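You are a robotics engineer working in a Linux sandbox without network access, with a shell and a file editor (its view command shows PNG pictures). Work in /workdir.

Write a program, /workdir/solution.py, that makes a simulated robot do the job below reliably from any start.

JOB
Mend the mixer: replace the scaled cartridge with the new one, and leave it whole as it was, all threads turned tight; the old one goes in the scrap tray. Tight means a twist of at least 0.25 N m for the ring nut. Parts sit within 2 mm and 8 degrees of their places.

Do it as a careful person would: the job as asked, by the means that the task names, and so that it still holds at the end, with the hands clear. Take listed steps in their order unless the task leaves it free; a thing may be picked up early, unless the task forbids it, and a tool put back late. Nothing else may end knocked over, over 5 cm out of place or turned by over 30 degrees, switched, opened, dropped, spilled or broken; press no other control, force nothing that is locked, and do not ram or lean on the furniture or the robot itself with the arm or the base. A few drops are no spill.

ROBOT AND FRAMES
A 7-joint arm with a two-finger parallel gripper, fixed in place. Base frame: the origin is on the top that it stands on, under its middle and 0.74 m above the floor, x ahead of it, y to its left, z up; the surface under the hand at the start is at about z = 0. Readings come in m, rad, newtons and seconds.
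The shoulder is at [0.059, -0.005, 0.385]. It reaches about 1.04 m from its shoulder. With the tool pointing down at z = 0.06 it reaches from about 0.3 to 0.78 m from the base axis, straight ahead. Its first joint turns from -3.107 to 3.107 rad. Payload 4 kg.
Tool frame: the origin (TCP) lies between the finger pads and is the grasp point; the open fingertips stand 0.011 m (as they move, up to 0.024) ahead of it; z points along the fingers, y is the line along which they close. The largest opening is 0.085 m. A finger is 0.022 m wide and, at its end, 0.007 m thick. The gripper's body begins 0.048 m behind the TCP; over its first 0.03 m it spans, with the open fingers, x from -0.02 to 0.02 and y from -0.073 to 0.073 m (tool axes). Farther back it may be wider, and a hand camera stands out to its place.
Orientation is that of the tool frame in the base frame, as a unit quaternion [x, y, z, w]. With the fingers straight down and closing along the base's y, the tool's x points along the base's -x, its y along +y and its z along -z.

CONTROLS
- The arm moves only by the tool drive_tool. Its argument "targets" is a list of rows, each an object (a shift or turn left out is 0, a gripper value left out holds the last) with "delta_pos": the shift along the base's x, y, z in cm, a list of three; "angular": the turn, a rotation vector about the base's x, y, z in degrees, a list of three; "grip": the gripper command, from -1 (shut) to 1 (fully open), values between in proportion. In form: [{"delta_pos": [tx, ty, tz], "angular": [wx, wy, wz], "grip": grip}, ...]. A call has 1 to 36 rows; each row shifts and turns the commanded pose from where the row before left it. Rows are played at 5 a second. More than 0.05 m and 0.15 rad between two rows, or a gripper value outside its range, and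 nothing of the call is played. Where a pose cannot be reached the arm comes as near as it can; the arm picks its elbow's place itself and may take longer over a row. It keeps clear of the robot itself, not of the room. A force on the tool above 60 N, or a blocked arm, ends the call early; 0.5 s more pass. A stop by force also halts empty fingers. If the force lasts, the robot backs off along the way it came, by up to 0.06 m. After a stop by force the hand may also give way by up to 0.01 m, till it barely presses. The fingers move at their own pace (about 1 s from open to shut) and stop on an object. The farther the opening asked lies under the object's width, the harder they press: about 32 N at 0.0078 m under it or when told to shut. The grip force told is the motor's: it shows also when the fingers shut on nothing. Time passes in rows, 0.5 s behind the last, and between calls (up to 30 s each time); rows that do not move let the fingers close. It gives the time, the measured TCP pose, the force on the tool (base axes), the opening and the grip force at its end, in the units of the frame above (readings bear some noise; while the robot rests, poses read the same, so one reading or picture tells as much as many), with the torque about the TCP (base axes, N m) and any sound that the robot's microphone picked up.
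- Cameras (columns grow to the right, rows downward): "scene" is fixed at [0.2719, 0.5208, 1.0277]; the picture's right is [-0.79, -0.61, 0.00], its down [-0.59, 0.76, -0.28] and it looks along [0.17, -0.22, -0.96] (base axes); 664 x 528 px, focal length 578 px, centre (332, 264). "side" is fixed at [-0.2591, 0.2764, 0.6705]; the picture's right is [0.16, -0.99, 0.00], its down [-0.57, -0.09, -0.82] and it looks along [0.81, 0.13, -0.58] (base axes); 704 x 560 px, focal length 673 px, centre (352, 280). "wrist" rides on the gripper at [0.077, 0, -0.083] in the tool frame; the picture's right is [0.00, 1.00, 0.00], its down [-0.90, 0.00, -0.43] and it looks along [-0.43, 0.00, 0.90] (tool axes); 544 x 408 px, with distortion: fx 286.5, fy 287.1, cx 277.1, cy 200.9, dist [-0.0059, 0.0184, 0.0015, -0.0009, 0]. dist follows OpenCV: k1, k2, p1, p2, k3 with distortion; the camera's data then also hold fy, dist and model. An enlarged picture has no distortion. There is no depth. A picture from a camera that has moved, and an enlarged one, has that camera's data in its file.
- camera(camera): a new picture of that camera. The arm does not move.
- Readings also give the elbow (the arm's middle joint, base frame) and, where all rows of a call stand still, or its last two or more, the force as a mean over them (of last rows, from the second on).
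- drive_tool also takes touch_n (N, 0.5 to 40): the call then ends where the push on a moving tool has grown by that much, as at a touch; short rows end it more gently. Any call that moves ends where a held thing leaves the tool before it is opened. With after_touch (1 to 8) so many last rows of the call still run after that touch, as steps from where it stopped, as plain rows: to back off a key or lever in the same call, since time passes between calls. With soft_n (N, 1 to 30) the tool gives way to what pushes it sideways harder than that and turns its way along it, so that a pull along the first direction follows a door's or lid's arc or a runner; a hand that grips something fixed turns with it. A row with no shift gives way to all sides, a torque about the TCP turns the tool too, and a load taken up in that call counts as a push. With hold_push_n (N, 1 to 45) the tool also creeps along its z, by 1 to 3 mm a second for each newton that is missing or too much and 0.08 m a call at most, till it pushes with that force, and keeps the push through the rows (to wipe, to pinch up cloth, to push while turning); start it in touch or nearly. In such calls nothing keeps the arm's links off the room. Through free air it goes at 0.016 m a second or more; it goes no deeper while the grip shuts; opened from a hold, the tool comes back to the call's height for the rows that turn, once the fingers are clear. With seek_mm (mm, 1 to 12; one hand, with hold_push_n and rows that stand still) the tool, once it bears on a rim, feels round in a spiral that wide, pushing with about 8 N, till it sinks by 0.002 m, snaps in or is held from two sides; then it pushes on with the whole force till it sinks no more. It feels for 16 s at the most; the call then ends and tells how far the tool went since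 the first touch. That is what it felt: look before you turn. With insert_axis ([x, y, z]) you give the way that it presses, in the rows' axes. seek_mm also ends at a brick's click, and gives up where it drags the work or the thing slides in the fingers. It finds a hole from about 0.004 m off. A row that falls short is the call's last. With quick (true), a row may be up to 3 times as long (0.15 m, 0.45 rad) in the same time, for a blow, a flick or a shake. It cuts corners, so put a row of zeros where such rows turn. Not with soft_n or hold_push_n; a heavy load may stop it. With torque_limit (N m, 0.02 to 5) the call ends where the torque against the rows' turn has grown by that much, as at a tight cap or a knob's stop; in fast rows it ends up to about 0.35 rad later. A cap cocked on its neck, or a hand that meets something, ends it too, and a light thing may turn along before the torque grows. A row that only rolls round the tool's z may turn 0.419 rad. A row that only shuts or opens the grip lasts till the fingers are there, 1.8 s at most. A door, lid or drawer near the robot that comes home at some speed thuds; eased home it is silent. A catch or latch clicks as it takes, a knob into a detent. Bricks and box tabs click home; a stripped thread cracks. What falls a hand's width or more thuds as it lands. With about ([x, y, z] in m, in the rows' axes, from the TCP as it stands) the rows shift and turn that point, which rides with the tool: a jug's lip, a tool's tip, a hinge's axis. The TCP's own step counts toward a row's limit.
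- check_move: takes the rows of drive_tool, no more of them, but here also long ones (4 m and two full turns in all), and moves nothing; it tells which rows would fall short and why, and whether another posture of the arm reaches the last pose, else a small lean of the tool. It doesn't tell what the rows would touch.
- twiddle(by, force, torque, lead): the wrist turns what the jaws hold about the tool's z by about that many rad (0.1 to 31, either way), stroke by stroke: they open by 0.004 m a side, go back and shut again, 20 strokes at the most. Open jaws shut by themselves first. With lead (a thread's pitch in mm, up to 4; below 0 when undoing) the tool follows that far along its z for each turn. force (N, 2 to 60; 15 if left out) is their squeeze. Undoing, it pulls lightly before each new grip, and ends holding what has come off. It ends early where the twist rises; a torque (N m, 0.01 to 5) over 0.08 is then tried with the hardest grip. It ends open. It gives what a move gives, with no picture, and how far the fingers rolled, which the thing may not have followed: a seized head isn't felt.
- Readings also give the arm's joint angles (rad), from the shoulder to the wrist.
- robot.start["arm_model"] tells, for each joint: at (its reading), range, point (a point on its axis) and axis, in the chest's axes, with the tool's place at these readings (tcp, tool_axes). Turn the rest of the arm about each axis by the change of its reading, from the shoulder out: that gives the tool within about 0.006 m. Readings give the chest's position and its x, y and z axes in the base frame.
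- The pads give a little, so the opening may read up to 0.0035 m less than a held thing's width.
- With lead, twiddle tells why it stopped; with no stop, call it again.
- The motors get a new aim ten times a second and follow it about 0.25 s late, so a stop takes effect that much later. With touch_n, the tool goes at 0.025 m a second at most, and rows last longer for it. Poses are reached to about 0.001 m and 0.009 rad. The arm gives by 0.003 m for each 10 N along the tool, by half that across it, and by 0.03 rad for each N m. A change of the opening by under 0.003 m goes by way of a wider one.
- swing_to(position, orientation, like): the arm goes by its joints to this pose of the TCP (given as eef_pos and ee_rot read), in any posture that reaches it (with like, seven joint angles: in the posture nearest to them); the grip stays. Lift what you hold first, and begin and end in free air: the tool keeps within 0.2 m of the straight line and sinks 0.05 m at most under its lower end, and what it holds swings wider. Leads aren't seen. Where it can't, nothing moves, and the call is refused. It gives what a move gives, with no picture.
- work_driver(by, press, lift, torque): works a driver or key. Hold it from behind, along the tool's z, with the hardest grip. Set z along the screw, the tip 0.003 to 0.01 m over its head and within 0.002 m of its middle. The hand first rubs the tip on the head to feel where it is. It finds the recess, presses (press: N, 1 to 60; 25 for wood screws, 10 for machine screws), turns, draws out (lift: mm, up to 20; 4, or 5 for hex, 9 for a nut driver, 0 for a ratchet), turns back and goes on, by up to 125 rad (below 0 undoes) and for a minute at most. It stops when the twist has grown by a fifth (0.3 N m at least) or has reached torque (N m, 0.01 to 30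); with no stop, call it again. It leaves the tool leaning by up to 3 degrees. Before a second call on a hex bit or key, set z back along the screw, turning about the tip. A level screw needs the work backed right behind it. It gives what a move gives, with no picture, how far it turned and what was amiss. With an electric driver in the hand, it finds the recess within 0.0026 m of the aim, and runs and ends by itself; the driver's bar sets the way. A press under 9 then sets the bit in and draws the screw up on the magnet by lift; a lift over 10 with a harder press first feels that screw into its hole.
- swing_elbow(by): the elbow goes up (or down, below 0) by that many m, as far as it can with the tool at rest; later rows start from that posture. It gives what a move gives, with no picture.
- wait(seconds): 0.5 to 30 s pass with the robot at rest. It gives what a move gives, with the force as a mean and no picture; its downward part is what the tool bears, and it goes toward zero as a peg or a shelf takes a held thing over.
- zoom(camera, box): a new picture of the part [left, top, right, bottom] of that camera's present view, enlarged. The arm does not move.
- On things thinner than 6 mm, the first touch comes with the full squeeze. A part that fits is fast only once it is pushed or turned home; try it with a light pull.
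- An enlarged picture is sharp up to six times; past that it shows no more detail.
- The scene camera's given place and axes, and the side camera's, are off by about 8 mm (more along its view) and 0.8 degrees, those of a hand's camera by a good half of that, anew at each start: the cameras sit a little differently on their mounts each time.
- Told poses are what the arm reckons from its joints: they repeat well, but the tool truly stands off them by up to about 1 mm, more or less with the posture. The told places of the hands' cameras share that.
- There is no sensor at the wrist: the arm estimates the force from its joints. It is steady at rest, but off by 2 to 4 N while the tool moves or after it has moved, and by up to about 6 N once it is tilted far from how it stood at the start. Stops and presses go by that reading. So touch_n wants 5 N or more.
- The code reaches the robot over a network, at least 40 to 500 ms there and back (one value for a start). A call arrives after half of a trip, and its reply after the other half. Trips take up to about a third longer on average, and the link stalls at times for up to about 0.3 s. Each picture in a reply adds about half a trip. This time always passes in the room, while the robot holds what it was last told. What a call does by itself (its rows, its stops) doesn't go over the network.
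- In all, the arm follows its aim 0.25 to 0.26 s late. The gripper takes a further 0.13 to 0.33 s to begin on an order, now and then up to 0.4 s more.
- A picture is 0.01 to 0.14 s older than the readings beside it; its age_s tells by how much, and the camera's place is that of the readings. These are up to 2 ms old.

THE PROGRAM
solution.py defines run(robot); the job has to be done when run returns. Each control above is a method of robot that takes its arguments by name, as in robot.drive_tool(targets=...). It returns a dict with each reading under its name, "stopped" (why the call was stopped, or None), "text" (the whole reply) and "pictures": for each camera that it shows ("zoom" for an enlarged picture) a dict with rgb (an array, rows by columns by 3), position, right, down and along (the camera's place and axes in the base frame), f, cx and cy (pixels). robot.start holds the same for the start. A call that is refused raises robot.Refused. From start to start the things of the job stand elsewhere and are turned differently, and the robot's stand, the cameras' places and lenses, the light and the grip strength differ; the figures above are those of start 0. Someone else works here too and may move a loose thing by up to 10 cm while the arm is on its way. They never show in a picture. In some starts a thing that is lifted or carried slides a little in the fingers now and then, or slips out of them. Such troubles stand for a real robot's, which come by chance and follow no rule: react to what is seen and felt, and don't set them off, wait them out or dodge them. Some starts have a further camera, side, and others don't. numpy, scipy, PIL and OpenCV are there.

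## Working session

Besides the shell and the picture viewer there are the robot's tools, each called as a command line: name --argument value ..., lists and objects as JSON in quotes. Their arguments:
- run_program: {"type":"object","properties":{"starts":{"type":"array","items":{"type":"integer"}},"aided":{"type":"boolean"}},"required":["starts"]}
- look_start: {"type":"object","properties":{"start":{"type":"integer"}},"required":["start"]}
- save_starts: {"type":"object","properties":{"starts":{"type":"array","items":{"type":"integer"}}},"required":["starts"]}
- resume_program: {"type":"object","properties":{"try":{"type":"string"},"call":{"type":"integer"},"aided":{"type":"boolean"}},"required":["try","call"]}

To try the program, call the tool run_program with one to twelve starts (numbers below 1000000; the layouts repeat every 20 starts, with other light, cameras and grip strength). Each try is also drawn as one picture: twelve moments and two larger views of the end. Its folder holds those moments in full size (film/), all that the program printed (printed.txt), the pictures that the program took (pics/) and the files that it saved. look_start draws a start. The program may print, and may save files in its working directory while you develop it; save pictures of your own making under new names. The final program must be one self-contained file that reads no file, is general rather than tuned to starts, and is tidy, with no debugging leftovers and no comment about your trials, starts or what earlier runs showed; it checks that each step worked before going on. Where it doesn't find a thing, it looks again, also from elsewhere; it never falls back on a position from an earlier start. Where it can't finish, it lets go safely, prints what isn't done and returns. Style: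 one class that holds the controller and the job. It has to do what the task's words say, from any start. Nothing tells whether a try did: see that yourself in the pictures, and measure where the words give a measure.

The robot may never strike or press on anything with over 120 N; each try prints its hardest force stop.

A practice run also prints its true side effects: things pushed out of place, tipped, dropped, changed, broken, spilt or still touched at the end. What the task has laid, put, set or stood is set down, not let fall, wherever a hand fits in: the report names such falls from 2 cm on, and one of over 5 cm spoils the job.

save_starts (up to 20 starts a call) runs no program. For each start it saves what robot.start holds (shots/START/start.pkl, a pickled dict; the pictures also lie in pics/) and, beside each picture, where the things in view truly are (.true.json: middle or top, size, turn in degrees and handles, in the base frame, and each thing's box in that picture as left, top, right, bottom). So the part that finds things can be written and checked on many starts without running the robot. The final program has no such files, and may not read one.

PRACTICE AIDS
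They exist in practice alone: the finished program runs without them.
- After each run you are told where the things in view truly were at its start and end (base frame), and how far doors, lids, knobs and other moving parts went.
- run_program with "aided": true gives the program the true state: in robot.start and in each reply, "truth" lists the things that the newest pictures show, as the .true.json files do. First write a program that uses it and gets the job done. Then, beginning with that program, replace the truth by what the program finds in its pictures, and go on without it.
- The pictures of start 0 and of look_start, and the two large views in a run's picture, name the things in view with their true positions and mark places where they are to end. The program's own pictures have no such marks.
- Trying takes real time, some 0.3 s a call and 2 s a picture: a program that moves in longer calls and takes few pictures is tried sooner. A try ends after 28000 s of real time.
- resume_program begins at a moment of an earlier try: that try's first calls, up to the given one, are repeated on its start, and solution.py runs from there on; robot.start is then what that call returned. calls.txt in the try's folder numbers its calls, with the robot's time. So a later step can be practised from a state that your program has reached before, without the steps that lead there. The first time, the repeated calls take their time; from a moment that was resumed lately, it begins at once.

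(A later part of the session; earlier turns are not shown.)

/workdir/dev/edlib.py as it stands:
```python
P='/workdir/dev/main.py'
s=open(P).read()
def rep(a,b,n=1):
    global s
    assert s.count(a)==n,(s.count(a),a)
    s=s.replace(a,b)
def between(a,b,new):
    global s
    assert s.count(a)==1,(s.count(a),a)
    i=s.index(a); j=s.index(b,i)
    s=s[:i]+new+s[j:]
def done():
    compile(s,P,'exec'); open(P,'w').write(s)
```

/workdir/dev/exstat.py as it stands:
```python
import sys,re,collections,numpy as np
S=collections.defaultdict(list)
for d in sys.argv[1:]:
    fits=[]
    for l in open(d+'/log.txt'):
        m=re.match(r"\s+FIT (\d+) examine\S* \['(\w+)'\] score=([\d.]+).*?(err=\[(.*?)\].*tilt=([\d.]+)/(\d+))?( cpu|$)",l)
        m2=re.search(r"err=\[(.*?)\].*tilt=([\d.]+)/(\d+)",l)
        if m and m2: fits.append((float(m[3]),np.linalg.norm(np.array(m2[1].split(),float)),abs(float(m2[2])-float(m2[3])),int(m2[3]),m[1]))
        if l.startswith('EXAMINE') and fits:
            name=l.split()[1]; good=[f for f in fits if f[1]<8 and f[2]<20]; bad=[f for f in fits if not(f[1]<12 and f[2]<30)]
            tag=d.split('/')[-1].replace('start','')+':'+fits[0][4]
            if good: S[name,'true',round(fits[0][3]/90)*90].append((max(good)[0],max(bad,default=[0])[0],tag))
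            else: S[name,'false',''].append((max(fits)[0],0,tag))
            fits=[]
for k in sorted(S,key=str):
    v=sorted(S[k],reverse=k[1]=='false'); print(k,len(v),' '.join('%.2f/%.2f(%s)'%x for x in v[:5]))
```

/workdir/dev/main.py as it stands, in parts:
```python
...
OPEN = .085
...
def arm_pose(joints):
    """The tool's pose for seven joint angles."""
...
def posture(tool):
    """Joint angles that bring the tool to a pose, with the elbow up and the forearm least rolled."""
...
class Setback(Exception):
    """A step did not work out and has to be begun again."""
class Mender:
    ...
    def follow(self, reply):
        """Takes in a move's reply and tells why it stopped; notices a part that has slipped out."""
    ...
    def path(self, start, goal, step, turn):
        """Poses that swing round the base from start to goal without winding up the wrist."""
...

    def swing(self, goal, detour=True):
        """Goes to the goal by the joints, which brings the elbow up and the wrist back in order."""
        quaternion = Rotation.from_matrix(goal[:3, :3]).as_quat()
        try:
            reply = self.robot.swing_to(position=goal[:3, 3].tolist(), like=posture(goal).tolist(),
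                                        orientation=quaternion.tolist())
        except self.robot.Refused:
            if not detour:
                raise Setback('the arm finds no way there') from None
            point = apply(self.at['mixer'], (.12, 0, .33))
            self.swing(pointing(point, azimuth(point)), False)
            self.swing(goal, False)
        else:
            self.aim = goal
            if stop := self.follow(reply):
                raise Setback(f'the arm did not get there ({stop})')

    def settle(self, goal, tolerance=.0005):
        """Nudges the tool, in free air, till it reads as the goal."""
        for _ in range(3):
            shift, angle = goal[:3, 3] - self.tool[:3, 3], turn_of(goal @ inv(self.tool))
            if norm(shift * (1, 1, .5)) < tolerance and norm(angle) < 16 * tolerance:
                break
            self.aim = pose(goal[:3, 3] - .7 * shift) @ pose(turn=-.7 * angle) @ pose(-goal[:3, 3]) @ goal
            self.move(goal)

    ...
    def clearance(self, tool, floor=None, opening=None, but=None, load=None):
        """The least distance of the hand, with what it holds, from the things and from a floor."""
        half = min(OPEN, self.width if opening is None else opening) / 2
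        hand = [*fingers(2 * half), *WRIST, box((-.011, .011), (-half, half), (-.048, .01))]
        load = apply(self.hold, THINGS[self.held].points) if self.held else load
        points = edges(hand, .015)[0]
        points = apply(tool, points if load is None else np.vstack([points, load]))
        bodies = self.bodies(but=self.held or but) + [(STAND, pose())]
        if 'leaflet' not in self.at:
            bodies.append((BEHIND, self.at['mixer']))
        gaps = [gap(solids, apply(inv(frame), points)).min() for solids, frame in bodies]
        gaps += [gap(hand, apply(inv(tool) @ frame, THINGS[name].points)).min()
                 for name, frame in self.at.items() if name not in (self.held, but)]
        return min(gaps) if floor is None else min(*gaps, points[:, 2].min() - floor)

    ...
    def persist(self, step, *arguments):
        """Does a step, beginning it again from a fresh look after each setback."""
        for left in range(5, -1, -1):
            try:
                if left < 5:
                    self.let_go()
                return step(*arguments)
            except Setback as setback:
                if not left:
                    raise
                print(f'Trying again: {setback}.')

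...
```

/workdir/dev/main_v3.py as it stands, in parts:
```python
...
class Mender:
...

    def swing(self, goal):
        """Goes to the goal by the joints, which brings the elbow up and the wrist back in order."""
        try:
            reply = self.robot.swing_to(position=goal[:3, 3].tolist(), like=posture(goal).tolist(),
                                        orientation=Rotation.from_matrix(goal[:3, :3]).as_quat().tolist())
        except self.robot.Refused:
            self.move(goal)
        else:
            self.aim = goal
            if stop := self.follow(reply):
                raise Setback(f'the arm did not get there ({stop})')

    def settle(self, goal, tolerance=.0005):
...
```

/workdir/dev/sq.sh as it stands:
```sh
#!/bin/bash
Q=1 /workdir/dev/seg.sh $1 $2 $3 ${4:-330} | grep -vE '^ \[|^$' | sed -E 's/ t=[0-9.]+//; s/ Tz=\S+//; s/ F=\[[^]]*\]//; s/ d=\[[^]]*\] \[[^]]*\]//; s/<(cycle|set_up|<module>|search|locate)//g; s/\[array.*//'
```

```bash
cd /workdir; export OMP_NUM_THREADS=1; cat > /tmp/e.py <<'E'
import sys; sys.path.insert(0,'/workdir/dev')
from edlib import *
between("    def swing(self, goal, detour","    def settle(",'''    def swing(self, goal):
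        """Goes to the goal by the joints, which brings the elbow up and the wrist back in order."""
        start, end = np.array(self.reply['joint angles']), posture(goal)
        for joints in np.linspace(start, end, 2 + int(np.abs(end - start).max()))[1:]:
            tool = goal if np.allclose(joints, end) else arm_pose(joints)
            reply = self.robot.swing_to(position=tool[:3, 3].tolist(), like=joints.tolist(),
                                        orientation=Rotation.from_matrix(tool[:3, :3]).as_quat().tolist())
            self.aim = tool
            if stop := self.follow(reply):
                raise Setback(f'the arm did not get there ({stop})')

''')
rep("            except Setback as setback:","            except (Setback, self.robot.Refused) as setback:")
rep("half = min(OPEN, self.width if opening is None else opening) / 2","half = np.clip(self.width if opening is None else opening, .002, OPEN) / 2")
done()
E
python /tmp/e.py; grep -E "SETBACK|TURN|EXAMINE|DROPPED|RECOVERED|stopped in row [0-9]+: (the force on the tool (rose|was|pass)|the arm)" runs/025_start5/log.txt | sed -E 's/ q=\[[^]]*\]//; s/ t=[0-9.]+//; s/ Tz=\S+//' | cut -c1-150 | uniq | awk 'NR>0' | grep -v "EXAMINE.*False" | head -60; python dev/exstat.py runs/025_start*
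```

```text
SETBACK the new cartridge slipped out
EXAMINE new [ 0.2124 -0.2256  0.02  ] True true [0.204, -0.219, 0.04] 0
SETBACK the new cartridge slipped out
EXAMINE new [ 0.1582 -0.2817  0.02  ] True true [0.137, -0.285, 0.017] 90
TURN new 90->0 w=0.0352 lean=-40 effort=4.4 clear=0.0279
DROPPED new 94
EXAMINE new [ 0.3746 -0.2401  0.02  ] True true [0.365, -0.223, 0.018] 88
TURN new 90->90 w=0.0352 lean=-0 effort=13.2 clear=0.0220
EXAMINE new [ 0.4251 -0.1801  0.02  ] True true [0.405, -0.197, 0.018] 88
TURN new 90->0 w=0.0352 lean=-40 effort=4.5 clear=0.0344
RECOVERED new True calls 94-149 tilt now 0
SETBACK the arm finds no way there
DROPPED lever 206
EXAMINE lever [ 0.3398 -0.2012  0.02  ] True true [0.334, -0.187, 0.016] 0
RECOVERED lever True calls 206-214 tilt now 0
SETBACK the lever slipped out
EXAMINE lever [ 0.2236 -0.2691  0.02  ] True true [0.214, -0.269, 0.016] 180
TURN lever 180->90 w=0.047 lean=-40 effort=17.1 clear=0.0145
EXAMINE lever [ 0.4564 -0.1578  0.02  ] True true [0.466, -0.186, 0.019] 90
TURN lever 90->30 w=0.047 lean=0 effort=8.7 clear=0.0483
EXAMINE lever [ 0.4135 -0.2374  0.02  ] True true [0.402, -0.225, 0.016] 0
DROPPED lever 298
SETBACK the arm finds no way there
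SETBACK the lever is not to be seen
499 hop<look_out<examine p=[-0.1234 -0.5092  0.1837] psi=177.8 lean=-18.5 F=[-0.4, 2.1, 3.7] w=0.0801 stopped in row 4: the force on the tool passed i
SETBACK the arm did not get there (stopped in row 4: the force on the tool passed its limit at 78 N (the readings are from after the stop); the comman
RECOVERED lever False calls 298-499 tilt now 14
SETBACK the arm finds no way there
DROPPED dome 558
EXAMINE dome [ 0.2574 -0.308   0.02  ] True true [0.266, -0.294, 0.016] 180
TURN dome 180->90 w=0.0524 lean=-40 effort=16.9 clear=0.0186
EXAMINE dome [ 0.4553 -0.1751  0.02  ] True true [0.438, -0.16, 0.026] 90
TURN dome 90->0 w=0.0524 lean=-30 effort=4.6 clear=0.0709
RECOVERED dome True calls 558-630 tilt now 0
DROPPED nut 698
EXAMINE nut [ 0.4572 -0.58    0.02  ] True true [0.471, -0.582, 0.009] 180
TURN nut 180->90 w=0.0465 lean=50 effort=17.7 clear=-0.0016
SETBACK the ring nut slipped out
EXAMINE nut [ 0.4635 -0.5444  0.02  ] True true [0.451, -0.547, 0.044] 180
TURN nut 180->90 w=0.0465 lean=50 effort=17.7 clear=0.0107
SETBACK the ring nut is not to be seen
SETBACK the ring nut is not to be seen
RECOVERED nut False calls 698-806 tilt now 90
DROPPED old 836
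EXAMINE old [ 0.1506 -0.3158  0.02  ] True true [0.189, -0.21, 0.017] 92
TURN old 90->0 w=0.0352 lean=-30 effort=4.5 clear=0.0206
SETBACK the scaled cartridge is no longer where it was
EXAMINE old [ 0.1822 -0.224   0.02  ] True true [0.189, -0.21, 0.017] 92
TURN old 90->90 w=0.0352 lean=-10 effort=13.8 clear=0.0592
EXAMINE old [ 0.5519 -0.4419  0.02  ] True true [0.567, -0.426, 0.017] 92
TURN old 90->0 w=0.0352 lean=-20 effort=4.9 clear=0.0328
SETBACK the arm finds no way there
RECOVERED old False calls 836-948 tilt now 72
('dome', 'false', '') 10 0.17/0.00(025_14:331) 0.12/0.00(025_7:199) 0.12/0.00(025_10:325) 0.11/0.00(025_10:423) 0.11/0.00(025_10:359)
('dome', 'true', 0) 6 0.26/0.12(025_8:250) 0.28/0.08(025_8:231) 0.29/0.08(025_10:304) 0.29/0.09(025_10:440) 0.30/0.00(025_7:205)
('dome', 'true', 180) 5 0.13/0.13(025_14:256) 0.13/0.13(025_14:369) 0.13/0.12(025_14:323) 0.20/0.14(025_5:563) 0.21/0.14(025_9:160)
('dome', 'true', 90) 2 0.21/0.00(025_5:606) 0.23/0.00(025_9:187)
('lever', 'false', '') 11 0.27/0.00(025_5:351) 0.13/0.00(025_5:483) 0.12/0.00(025_5:457) 0.12/0.00(025_5:418) 0.12/0.00(025_5:385)
('lever', 'true', 0) 14 0.14/0.11(025_5:461) 0.15/0.11(025_5:389) 0.15/0.11(025_5:319) 0.20/0.16(025_14:105) 0.21/0.14(025_8:159)
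('lever', 'true', 180) 5 0.17/0.13(025_5:233) 0.17/0.13(025_14:126) 0.20/0.14(025_8:106) 0.27/0.17(025_10:173) 0.27/0.17(025_10:192)
('lever', 'true', 90) 7 0.18/0.11(025_14:156) 0.18/0.15(025_8:180) 0.18/0.13(025_8:198) 0.19/0.12(025_5:259) 0.19/0.13(025_10:226)
('new', 'true', 0) 2 0.26/0.10(025_9:42) 0.30/0.12(025_5:39)
('new', 'true', 90) 6 0.17/0.12(025_5:58) 0.24/0.15(025_14:40) 0.25/0.10(025_8:41) 0.26/0.16(025_5:99) 0.27/0.16(025_5:124)
('nut', 'false', '') 1 0.21/0.00(025_5:727)
('nut', 'true', 0) 3 0.26/0.14(025_8:329) 0.27/0.14(025_10:555) 0.27/0.14(025_10:574)
('nut', 'true', 180) 5 0.18/0.14(025_5:705) 0.20/0.12(025_14:464) 0.20/0.14(025_9:282) 0.22/0.14(025_10:593) 0.22/0.15(025_7:284)
('nut', 'true', 90) 2 0.15/0.00(025_5:785) 0.15/0.00(025_5:755)
('old', 'false', '') 10 0.14/0.00(025_5:874) 0.11/0.00(025_5:842) 0.10/0.00(025_5:846) 0.10/0.00(025_10:680) 0.10/0.00(025_5:889)
('old', 'true', 90) 7 0.15/0.09(025_8:437) 0.15/0.11(025_5:934) 0.17/0.12(025_5:897) 0.17/0.11(025_8:446) 0.17/0.11(025_8:455)
```

```bash
cd /workdir && ls && wc -l dev/main.py
```

```text
dev
mont.py
pics
runs
shots
solution.py
start0
1386 dev/main.py
```

```bash
cd /workdir && sed -n 1,480p dev/main.py
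```

```text
"""Mend a basin mixer: swap its scaled cartridge for the new one and build it up again.

Things are found by their colour or their edges and then measured by fitting solid models to
enlarged pictures. Poses are 4 x 4 matrices in the base frame; lengths are in m, angles in rad.
"""
from itertools import product, takewhile
from types import SimpleNamespace

import cv2
import numpy as np
from numpy.linalg import inv, norm
from scipy import ndimage
from scipy.spatial.transform import Rotation


# ---------------------------------------------------------------- geometry

def pose(shift=(0, 0, 0), turn=(0, 0, 0)):
    frame = np.eye(4)
    frame[:3, :3] = cv2.Rodrigues(np.array(turn, float))[0]
    frame[:3, 3] = shift
    return frame


def apply(frame, points):
    return np.asarray(points) @ frame[:3, :3].T + frame[:3, 3]


def raised(frame, by):
    return pose((0, 0, by)) @ frame


def turned(frame, by):
    """The frame, turned on the spot about the vertical."""
    out = pose(turn=(0, 0, by)) @ frame
    out[:3, 3] = frame[:3, 3]
    return out


def grounded(frame, points):
    """The frame, raised or lowered till the lowest of its points lies on the table."""
    return raised(frame, -apply(frame, points)[:, 2].min())


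def turn_of(frame):
    return Rotation.from_matrix(frame[:3, :3]).as_rotvec()


def tilt_of(frame):
    return np.arccos(np.clip(frame[2, 2], -1, 1))


def pointing(point, yaw, lean=0):
    """A tool pose with the fingers down, its x towards yaw, and its tip leaning that way."""
    return pose(point, (0, 0, yaw)) @ pose(turn=(np.pi, 0, 0)) @ pose(turn=(0, lean, 0))


def backed(tool):
    """The tool, drawn back along its fingers till it is clear of what they were round."""
    return tool @ pose((0, 0, .035 / min(tool[2, 2], -.55)))


def wrap(angle):
    return (angle + np.pi) % (2 * np.pi) - np.pi


def azimuth(point):
    return np.arctan2(point[1] - SHOULDER[1], point[0] - SHOULDER[0])


def heading(tool):
    return np.arctan2(tool[0, 1], -tool[1, 1])


def circle(count):
    return np.arange(count) * 2 * np.pi / count


def tube(z, r, bore=0, at=(0, 0), rims=(0, 1)):
    """An upright cylinder or cone; rims names the ends that show as edges."""
    return SimpleNamespace(round=True, z=z, r=np.broadcast_to(r, 2), bore=bore,
                           at=np.array([*at, 0.]), rims=rims)


def box(x, y, z):
    low, high = np.sort([x, y, z]).T
    return SimpleNamespace(round=False, low=low, high=high)


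def gap(solids, points):
    """The distance of each point from the solids, below 0 inside them."""
    least = np.full(points.shape[:-1], np.inf)
    x, y, z = np.moveaxis(points, -1, 0)
    for s in solids:
        if s.round:
            r = np.hypot(x - s.at[0], y - s.at[1])
            sides = [r - np.interp(z, s.z, s.r), s.z[0] - z, z - s.z[1]]
            sides += [s.bore - r] if s.bore else []
        else:
            sides = [np.maximum(a - c, c - b) for c, a, b in zip((x, y, z), s.low, s.high)]
        least = np.minimum(least, np.maximum.reduce(sides))
    return least


def edges(solids, step, eye=(1, 0, 0)):
    """Points on the solids' edges and on their contours as seen from eye, with the tangents."""
    rows, lines = [], []
    for s in solids:
        if s.round:
            for end in s.rims:
                for r in filter(None, (s.r[end], s.bore)):
                    a = circle(max(8, int(2 * np.pi * r / step)))
                    ring = np.c_[r * np.cos(a), r * np.sin(a), s.z[end] + 0 * a]
                    rows.append(np.c_[s.at + ring, -np.sin(a), np.cos(a), 0 * a])
            x, y, z = eye - s.at
            level = s.r[0] + (s.r[1] - s.r[0]) * (z - s.z[0]) / (s.z[1] - s.z[0])
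            if abs(level) < np.hypot(x, y):
                for a in np.arctan2(y, x) + np.array([1, -1]) * np.arccos(level / np.hypot(x, y)):
                    lines.append(s.at + np.c_[s.r * np.cos(a), s.r * np.sin(a), s.z])
        else:
            corner = [np.where([i & 1, i & 2, i & 4], s.high, s.low) for i in range(8)]
            lines += [(corner[i], corner[i | b]) for i in range(8) for b in (1, 2, 4) if not i & b]
    for p, q in lines:
        count = max(1, int(norm(q - p) / step))
        along = (np.arange(count)[:, None] + .5) / count
        rows.append(np.c_[p + along * (q - p), np.tile((q - p) / norm(q - p), (count, 1))])
    rows = np.vstack(rows)
    return rows[:, :3], rows[:, 3:]


# ---------------------------------------------------------------- the robot and the things

SHOULDER = np.array([.06, 0, .385])
UPPER_ARM, FOREARM, HAND = .421, .314, .3095
OPEN = .085
STAND = [tube((0, .45), .1, at=SHOULDER[:2])]
WRIST = [tube((-.35, -.078), .048), box((.03, .11), (-.05, .05), (-.14, -.075))]


def arm_pose(joints):
    """The tool's pose for seven joint angles."""
    frame = pose(SHOULDER)
    axes = [(0, 0, 1), *[(0, 1, 0), (0, 0, -1)] * 3]
    for angle, axis, length in zip(joints, axes, (0, UPPER_ARM, 0, FOREARM, 0, HAND, 0)):
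        frame = frame @ pose(turn=angle * np.array(axis)) @ pose((0, 0, length))
    return frame @ pose(turn=(0, 0, np.pi))


def wrist_of(tool):
    """The middle of the wrist, seen from the shoulder."""
    return tool[:3, 3] - HAND * tool[:3, 2] - SHOULDER


def aloft(tool, height):
    """The tool, raised to at least that height, and shifted in or out if the arm needs that."""
    if tool[2, 3] >= height:
        return tool
    tool = raised(tool, height - tool[2, 3])
    x, y, z = wrist_of(tool)
    least, most = np.sqrt(np.maximum(np.array([.265, .718]) ** 2 - z ** 2, 1e-4))
    out = np.hypot(x, y) + 1e-9
    return pose(np.array([x, y, 0]) * (np.clip(out, least, most) / out - 1)) @ tool


def posture(tool):
    """Joint angles that bring the tool to a pose, with the elbow up and the forearm least rolled."""
    x, y, z = wrist_of(tool)
    span = np.clip(norm([x, y, z]), .2, .73)
    elbow = np.arccos((span ** 2 - UPPER_ARM ** 2 - FOREARM ** 2) / (2 * UPPER_ARM * FOREARM))
    shoulder = np.arctan2(np.hypot(x, y), z) - np.arcsin(FOREARM * np.sin(elbow) / span)
    arm = [np.arctan2(y, x), shoulder, 0, elbow]
    wrist = inv(arm_pose([*arm, 0, 0, 0])) @ tool
    first = np.arctan2(-wrist[1, 2], wrist[0, 2])
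    last = np.arctan2(-wrist[2, 1], -wrist[2, 0])
    ways = [(wrap(first + flip), tilt_of(wrist) * side, wrap(last + flip))
            for flip, side in ((0, -1), (np.pi, 1))]
    return np.r_[arm, min(ways, key=lambda way: abs(way[0]) + 10 * max(0, abs(way[2]) - 2.6))]


def fingers(opening):
    half = opening / 2
    tip = .0105 + .0135 * np.sqrt(max(0, 1 - (opening / .086) ** 2))
    solids = [box((-.02, .02), (-.073, .073), (-.078, -.048))]
    for side in (1, -1):
        solids += [box((-.011, .011), (side * half, side * (half + .008)), (-.02, tip)),
                   box((-.013, .013), (side * half, side * (half + .028)), (-.05, tip - .014))]
    return solids


def pinches(height, width, yaws=circle(12)):
    """Grips across a round part at a height: tool poses in its frame, each with the opening."""
    return [(pointing((0, 0, height), yaw), width) for yaw in yaws]


def end_pinches(length):
    return [(pose((0, 0, length / 2), (side * np.pi / 2, 0, 0)), length) for side in (1, -1)]


def thing(title, shape, tumbles=(), **facts):
    """A thing's model. Its origin is the middle of its foot, its x the way it faces.

    shape: the solids that are fitted to pictures; bulk: those that the hand keeps clear of;
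    tumbles: the turns about its x and then y with which it may come to rest after a fall;
    tint: ranges of log(red / green) and log(blue / green) against the table, if it has a colour;
    yaws: the turns in which it looks different; sure: the fit that tells it is there;
    seat, entry: heights of its foot when home on the mixer and just before it is guided;
    grip, width: height of the TCP over its foot, and the opening, in the usual grip from above;
    pinches: other grips, for when it has tumbled; sway: the tilt from which it rights itself.
    """
    points = np.vstack([edges(shape, .008)[0], (0, 0, 0)])
    centre = (points.min(0) + points.max(0)) / 2
    rests = [grounded(pose(turn=(0, y, 0)) @ pose(turn=(x, 0, 0)), points)
             for x, y in ((0, 0), *tumbles)]
    usual = dict(bulk=shape, tint=None, yaws=[0], sure=.15, sway=0)
    return SimpleNamespace(title=title, shape=shape, points=points, centre=centre, rests=rests,
                           size=norm(points - centre, axis=1).max(), **{**usual, **facts})


BOLTS = [tube((.0095, .0147), .0056, at=(x, y), rims=(1,))
         for x in (-.04, .04) for y in (-.07, .07)]
PLATE = [box((-.055, .055), (-.085, .085), (0, .0095)), *BOLTS]
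PLATE_EDGE = [*(box((x, .97 * x), (-.085, .085), (0, .0095)) for x in (-.055, .055)),
              *(box((-.055, .055), (y, .98 * y), (0, .0095)) for y in (-.085, .085))]
BODY = [tube((.0095, .0155), .0303, rims=(1,)), tube((.01, .098), .026, rims=(1,)),
        box((0, .1243), (-.017, .017), (.055, .07))]
THREAD = [tube((.098, .108), .0205)]
# The leaflet slopes away behind the mixer; till it is measured, all that side is kept clear.
LEAFLET_SLOPE = .47
BEHIND = [box((-.45, x), (-.35, .35), (0, z)) for x, z in ((-.06, .09), (-.09, .18), (-.125, .27))]
RED_DOT, BLUE_DOT = (0, -.0081, .0567), (0, .0081, .0567)
CARTRIDGE = [tube((.005, .037), .0176), tube((.037, .055), .0126),
             tube((.055, .0565), (.0126, .011), rims=()),
             box((-.0045, .0045), (-.0045, .0045), (.0565, .0783)),
             *(tube((.055, z), .0022, at=(x, y), rims=(1,)) for x, y, z in (RED_DOT, BLUE_DOT))]
TRAY_FLOOR = .004
TRAY_WALLS = [*(box((x, 1.06 * x), (-.065, .065), (0, .035)) for x in (-.052, .052)),
              *(box((-.055, .055), (y, 1.05 * y), (0, .035)) for y in (-.062, .062))]
NUT_LOOSE, NUT_PITCH = .1035, .0015
ON_SIDE, ON_HEAD = (np.pi / 2, 0), (np.pi, 0)
AS_CARTRIDGE = dict(shape=CARTRIDGE, tumbles=[ON_SIDE], yaws=circle(24)[:12], seat=.075, entry=.11,
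                    grip=.082, width=.009, pinches=pinches(.027, .0352) + end_pinches(.076))

THINGS = {
    'mixer': thing('mixer', PLATE + BODY, bulk=PLATE + BODY + THREAD,
                   tint=((-.35, -.04), (.06, .4)), yaws=circle(48), sure=.1),
    'tray': thing('scrap tray', [box((-.052, .052), (-.062, .062), (0, .035))], bulk=TRAY_WALLS,
                  tint=((.65, 3), (-2, .3)), yaws=circle(48)[:24], sure=.05),
    'leaflet': thing('leaflet', [box((-.001, 0), (-.21, .21), (0, .297))], sure=.18,
                     bulk=[box((-.06, 0), (-.21, .21), (0, .297))]),
    'lever': thing('lever', [tube((0, .029), .0233, rims=(0,)),
                             tube((.029, .031), (.0233, .022), rims=(1,)),
                             box((.021, .089), (-.009, .009), (.022, .03))],
                   [ON_HEAD, (np.pi / 2, .14), (-np.pi / 2, .14), (0, .32)], yaws=circle(48),
                   seat=.1305, entry=.159, grip=.024, width=.047, sway=.55,
                   pinches=pinches(.014, .047, circle(4)) + end_pinches(.031)),
    'dome': thing('dome cover', [tube((.0004, .0215), .0261, .0244, rims=(0,)),
                                 tube((.0215, .0275), (.0261, .0235), .0205, rims=(1,)),
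                                 tube((.0275, .032), (.0235, .0135), .0134, rims=(1,))],
                  [ON_SIDE, ON_HEAD], seat=.098, entry=.121, grip=.024, width=.0524,
                  pinches=pinches(.012, .0524) + end_pinches(.032)),
    'nut': thing('ring nut', [tube((0, .0132), .0233, .021, rims=(0,)),
                              tube((.0132, .0174), .0233, .0132)],
                 [ON_SIDE, ON_HEAD], tint=((.1, .62), (-3, -.45)), seat=.099, entry=.122,
                 grip=.024, width=.0465, pinches=pinches(.0087, .0465) + end_pinches(.0174)),
    'old': thing('scaled cartridge', sure=.12, **AS_CARTRIDGE),
    'new': thing('new cartridge', tint=((-2, -.25), (.25, 2)), **AS_CARTRIDGE),
}


class Setback(Exception):
    """A step did not work out and has to be begun again."""


class Mender:
    """Sees, moves the arm, and does the job."""

    def __init__(self, robot):
        self.robot = robot
        self.sound = ''         # the last thing heard
        self.read(robot.start)
        self.aim = self.tool
        self.lenses = robot.start['pictures']
        self.mount = inv(self.tool) @ self.camera_pose(self.lenses['wrist'])
        self.trim = np.eye(4)   # the wrist camera's true pose within its told one
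        self.at = {}            # where each thing was last seen or put
        self.lost = {}          # the points near which things have gone missing
        self.shunned = []       # points on the table where something unseen was in the way
        self.held = None        # the name of the part in the fingers, ...
        self.grip = None        # ... the grip that was chosen for it ...
        self.hold = None        # ... and its pose in the tool frame
        self.mounted = set()    # the parts that are, or may have fallen, on the mixer
        self.handled = set()    # the parts that the fingers have closed on
        self.overviews = []

    # ------------------------------------------------------------ pictures

    @staticmethod
    def camera_pose(picture):
        axes = np.array([picture[key] for key in ('right', 'down', 'along')]).T
        return pose(picture['position'], Rotation.from_matrix(axes).as_rotvec())

    def look(self, point=None, radius=None, camera='wrist'):
        """A picture without distortion: the whole view, or that radius round a point."""
        lens = self.lenses[camera]
        size = np.array(lens['rgb'].shape[1::-1])
        middle = half = size / 2
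        if point is not None:
            wrist = self.tool @ self.mount @ self.trim
            p = apply(inv(wrist if camera == 'wrist' else self.camera_pose(lens)), point)
            half = size * np.clip(lens['f'] * radius / p[2] / size[1], .05, .5)
            middle = np.clip(p[:2] / p[2] * lens['f'] + [lens['cx'], lens['cy']], half, size - half)
        corners = np.r_[middle - half, middle + half].round().astype(int).tolist()
        picture = self.robot.zoom(camera=camera, box=corners)['pictures']['zoom']
        told = self.camera_pose(picture)
        hand = [(fingers(self.width), told @ inv(self.mount))] if camera == 'wrist' else []
        return SimpleNamespace(rgb=cv2.GaussianBlur(picture['rgb'].astype(np.float32), (0, 0), .7),
                               told=told, hand=hand, f=picture['f'], free=None,
                               centre=np.array([picture['cx'], picture['cy']]))

    def eye(self, view):
        return view.told @ self.trim if view.hand else view.told

    def pixels(self, view, points, eye=None):
        p = apply(inv(self.eye(view) if eye is None else eye), points)
        return p[..., :2] / np.maximum(p[..., 2:], 1e-3) * view.f + view.centre

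    def ground(self, view, pixel, height):
        """The point at that height which shows at the pixel."""
        eye = self.eye(view)
        ray = eye[:3, :3] @ [*((pixel - view.centre) / view.f), 1]
        return eye[:3, 3] + ray * (height - eye[2, 3]) / min(ray[2], -1e-3)

    def scale(self, view, point):
        """Pixels to the metre at a point."""
        return view.f / max(apply(inv(self.eye(view)), point)[2], .02)

    @staticmethod
    def sample(image, pixels, border=cv2.BORDER_REPLICATE):
        return cv2.remap(image, pixels.astype(np.float32), None, cv2.INTER_LINEAR, borderMode=border)

    @staticmethod
    def chroma(view):
        """Each pixel's log(red / green) and log(blue / green), against the picture's usual grey."""
        light = np.log(view.rgb + 8)
        chroma = light[..., ::2] - light[..., 1:2]
        grey = np.abs(chroma).max(2) < .35
        return chroma - (np.median(chroma[grey], axis=0) if grey.any() else 0).astype(np.float32)

    def tinted(self, view, tint):
        low, high = np.transpose(tint)
        chroma = self.chroma(view)
        return ((chroma > low) & (chroma < high)).all(2).astype(np.float32)

    @staticmethod
    def creases(image):
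        """Each pixel's edge as a complex number: its strength (0 to 1) and twice its direction."""
        light = np.log(image + 30)
        slope = np.atleast_3d(cv2.Sobel(light, -1, 1, 0) + 1j * cv2.Sobel(light, -1, 0, 1)) / 8
        return (slope ** 2).sum(2) / ((np.abs(slope) ** 2).sum(2) + .03 ** 2)

    def silhouette(self, view, bodies, margin=0):
        mask = np.zeros(view.rgb.shape[:2], np.uint8)
        for solids, frame in bodies:
            for solid in solids:
                outline = self.pixels(view, apply(frame, edges([solid], .004)[0]))
                hull = cv2.convexHull(np.clip(outline, -4000, 4000).astype(np.int32))
                cv2.fillConvexPoly(mask, hull, 1)
        return cv2.dilate(mask, np.ones((2 * margin + 1,) * 2, np.uint8)) > 0

    def bodies(self, but=None):
        """The solids of all known things, each with its pose."""
        frames = {**self.at, **({self.held: self.tool @ self.hold} if self.held else {})}
        return [(THINGS[name].bulk, frame) for name, frame in frames.items() if name != but]

    def taken(self, view, but):
        """The pixels that show the hand or known things; of the plate, only its edge counts."""
        bodies = [(PLATE_EDGE + solids[1:] if solids[0] is PLATE[0] else solids, frame)
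                  for solids, frame in self.bodies(but)]
        return self.silhouette(view, bodies + view.hand, 4)

    # ------------------------------------------------------------ fitting models to pictures

    def outline(self, view, eye, solids, frame, covers, step):
        """The model's edge points that the view shows: in its frame, as pixels, and normals."""
        seen_from = apply(inv(frame), eye[:3, 3])
        points, tangents = edges(solids, step, seen_from)
        rays = seen_from - points
        reach = np.minimum(np.geomspace(.001, .2, 36), norm(rays, axis=1)[:, None])
        rays = points[:, None] + reach[..., None] * (rays / norm(rays, axis=1)[:, None])[:, None]
        shown = (gap(solids, rays) > -.0002).all(1)
        for others, place in [*covers, *view.hand]:
            shown[shown] = (gap(others, apply(inv(place) @ frame, rays[shown])) > 0).all(1)
        pixels = self.pixels(view, apply(frame, points), eye)
        along = self.pixels(view, apply(frame, points + 1e-4 * tangents), eye) - pixels
        length = norm(along, axis=1)
        shown &= ((pixels > 3) & (pixels < np.array(view.rgb.shape[1::-1]) - 4)).all(1)
        shown &= length > .35 * np.median(length)
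        return points[shown], pixels[shown], along[shown] / length[shown, None] @ [[0, 1], [-1, 0]]

    def profiles(self, view, pixels, normals, reach):
        """How clearly the picture shows an edge at each step along each normal."""
        across = pixels[:, None] + np.arange(-reach - 10, reach + 11)[:, None] * normals[:, None]
        along = (normals @ [[0, -1], [1, 0]])[:, None]
        colour = np.mean([self.sample(view.rgb, across + k * along)
                          for k in (-3, -1.5, 0, 1.5, 3)], axis=0)
        slope = norm(np.gradient(colour, axis=1), axis=2) / (colour.mean(2) + 40)
        slope /= ndimage.maximum_filter1d(slope, 21, axis=1) + .015
        slope = np.clip(slope - ndimage.uniform_filter1d(slope, 11, axis=1), 0, None)
        return (slope if view.free is None else slope * self.sample(view.free, across))[:, 10:-10]

    @staticmethod
    def best_step(profiles, jacobian, spread, offset):
        """The step of the unknowns that lays the most points on edges, and how well it does."""
        count, unknowns = jacobian.shape
        reach, rows = profiles.shape[1] // 2, np.arange(count)

        def blur(table, width):
            return ndimage.gaussian_filter1d(table, width, axis=1, mode='constant')

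        def pick(table, steps):
            where = np.clip(steps @ jacobian.T + reach, 0, 2 * reach - 1e-3)
            i = where.astype(int)
            return table[rows, i] * (1 - where + i) + table[rows, i + 1] * (where - i)

        def merit(steps, width):
            fit = pick(blur(profiles, width), steps).mean(1) * width ** .5
            return fit - .001 * ((steps + offset) ** 2).sum(1)

        random, coarse = np.random.default_rng(0), max(1, spread / 6)
        power, axes = np.linalg.eigh(jacobian.T @ jacobian / count)
        steps = random.normal(size=(1500, unknowns)) * random.uniform(.2, 1.3, (1500, 1))
        steps = steps * np.minimum(1, spread / np.sqrt(np.abs(power) + 1e-9)) @ axes.T
        still = np.zeros((1, unknowns))
        steps = np.vstack([still, steps[np.argsort(-merit(steps, coarse))[:24]]])
        for width in np.geomspace(coarse, 1, 4):
            mass = blur(profiles, width)
            goal = blur(profiles * np.arange(-reach, reach + 1), width) / (mass + 1e-9)
            trust = mass ** 2 / (mass + .03) / (mass + .1) / (2 * width) ** 2
            for _ in range(5):
                weight = pick(trust, steps)
                normal = (weight[:, None] * jacobian.T) @ jacobian + np.eye(unknowns)
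                pull = (weight * pick(goal, steps)) @ jacobian - offset
                steps = np.linalg.solve(normal, pull[..., None])[..., 0]
        steps = np.vstack([steps, still])
        merits = merit(steps, 1)
        return steps[merits.argmax()], merits.max()

    def fit(self, views, solids, guess, play, covers=(), pivot=None, camera_play=(0,) * 6, step=.002):
        """Fits a model near a guess of its pose; gives the pose, a score and the camera's trim.

        play holds the likely errors of three shifts and three turns in the pivot frame, which is
        the base's axes at the model's origin unless given.
        """
        pivot = pose(guess[:3, 3]) if pivot is None else pivot
        play = np.diag(np.r_[play, camera_play])
        play = play[play.any(1)]

        def place(unknowns):
            shift, turn, camera_shift, camera_turn = (unknowns @ play).reshape(4, 3)
            return pivot @ pose(shift, turn) @ inv(pivot) @ guess, pose(camera_shift, camera_turn)

        unknowns, score = np.zeros(len(play)), 0
        for narrowing in (1, .5, .2, .05):
            frame, trim = place(unknowns)
            nudged = [place(unknowns + .01 * unit) for unit in np.eye(len(play))]
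            slopes, outlines = [], []
            for view in views:
                eye = self.eye(view)
                points, pixels, normals = self.outline(view, eye @ trim, solids, frame, covers, step)
                if len(points) > 5:
                    moved = [self.pixels(view, apply(f, points), eye @ t) for f, t in nudged]
                    slopes.append(((moved - pixels) * normals).sum(2).T / .01)
                    outlines.append((view, pixels, normals))
            if sum(map(len, slopes)) < 20:
                return SimpleNamespace(pose=guess, score=0, trim=np.eye(4))
            jacobian = np.vstack(slopes)
            spread = norm(jacobian, axis=1) * narrowing
            reach = int(min(120, 3 * spread.max())) + 6
            profiles = np.vstack([self.profiles(*outline, reach) for outline in outlines])
            change, score = self.best_step(profiles, jacobian, np.median(spread), unknowns)
```

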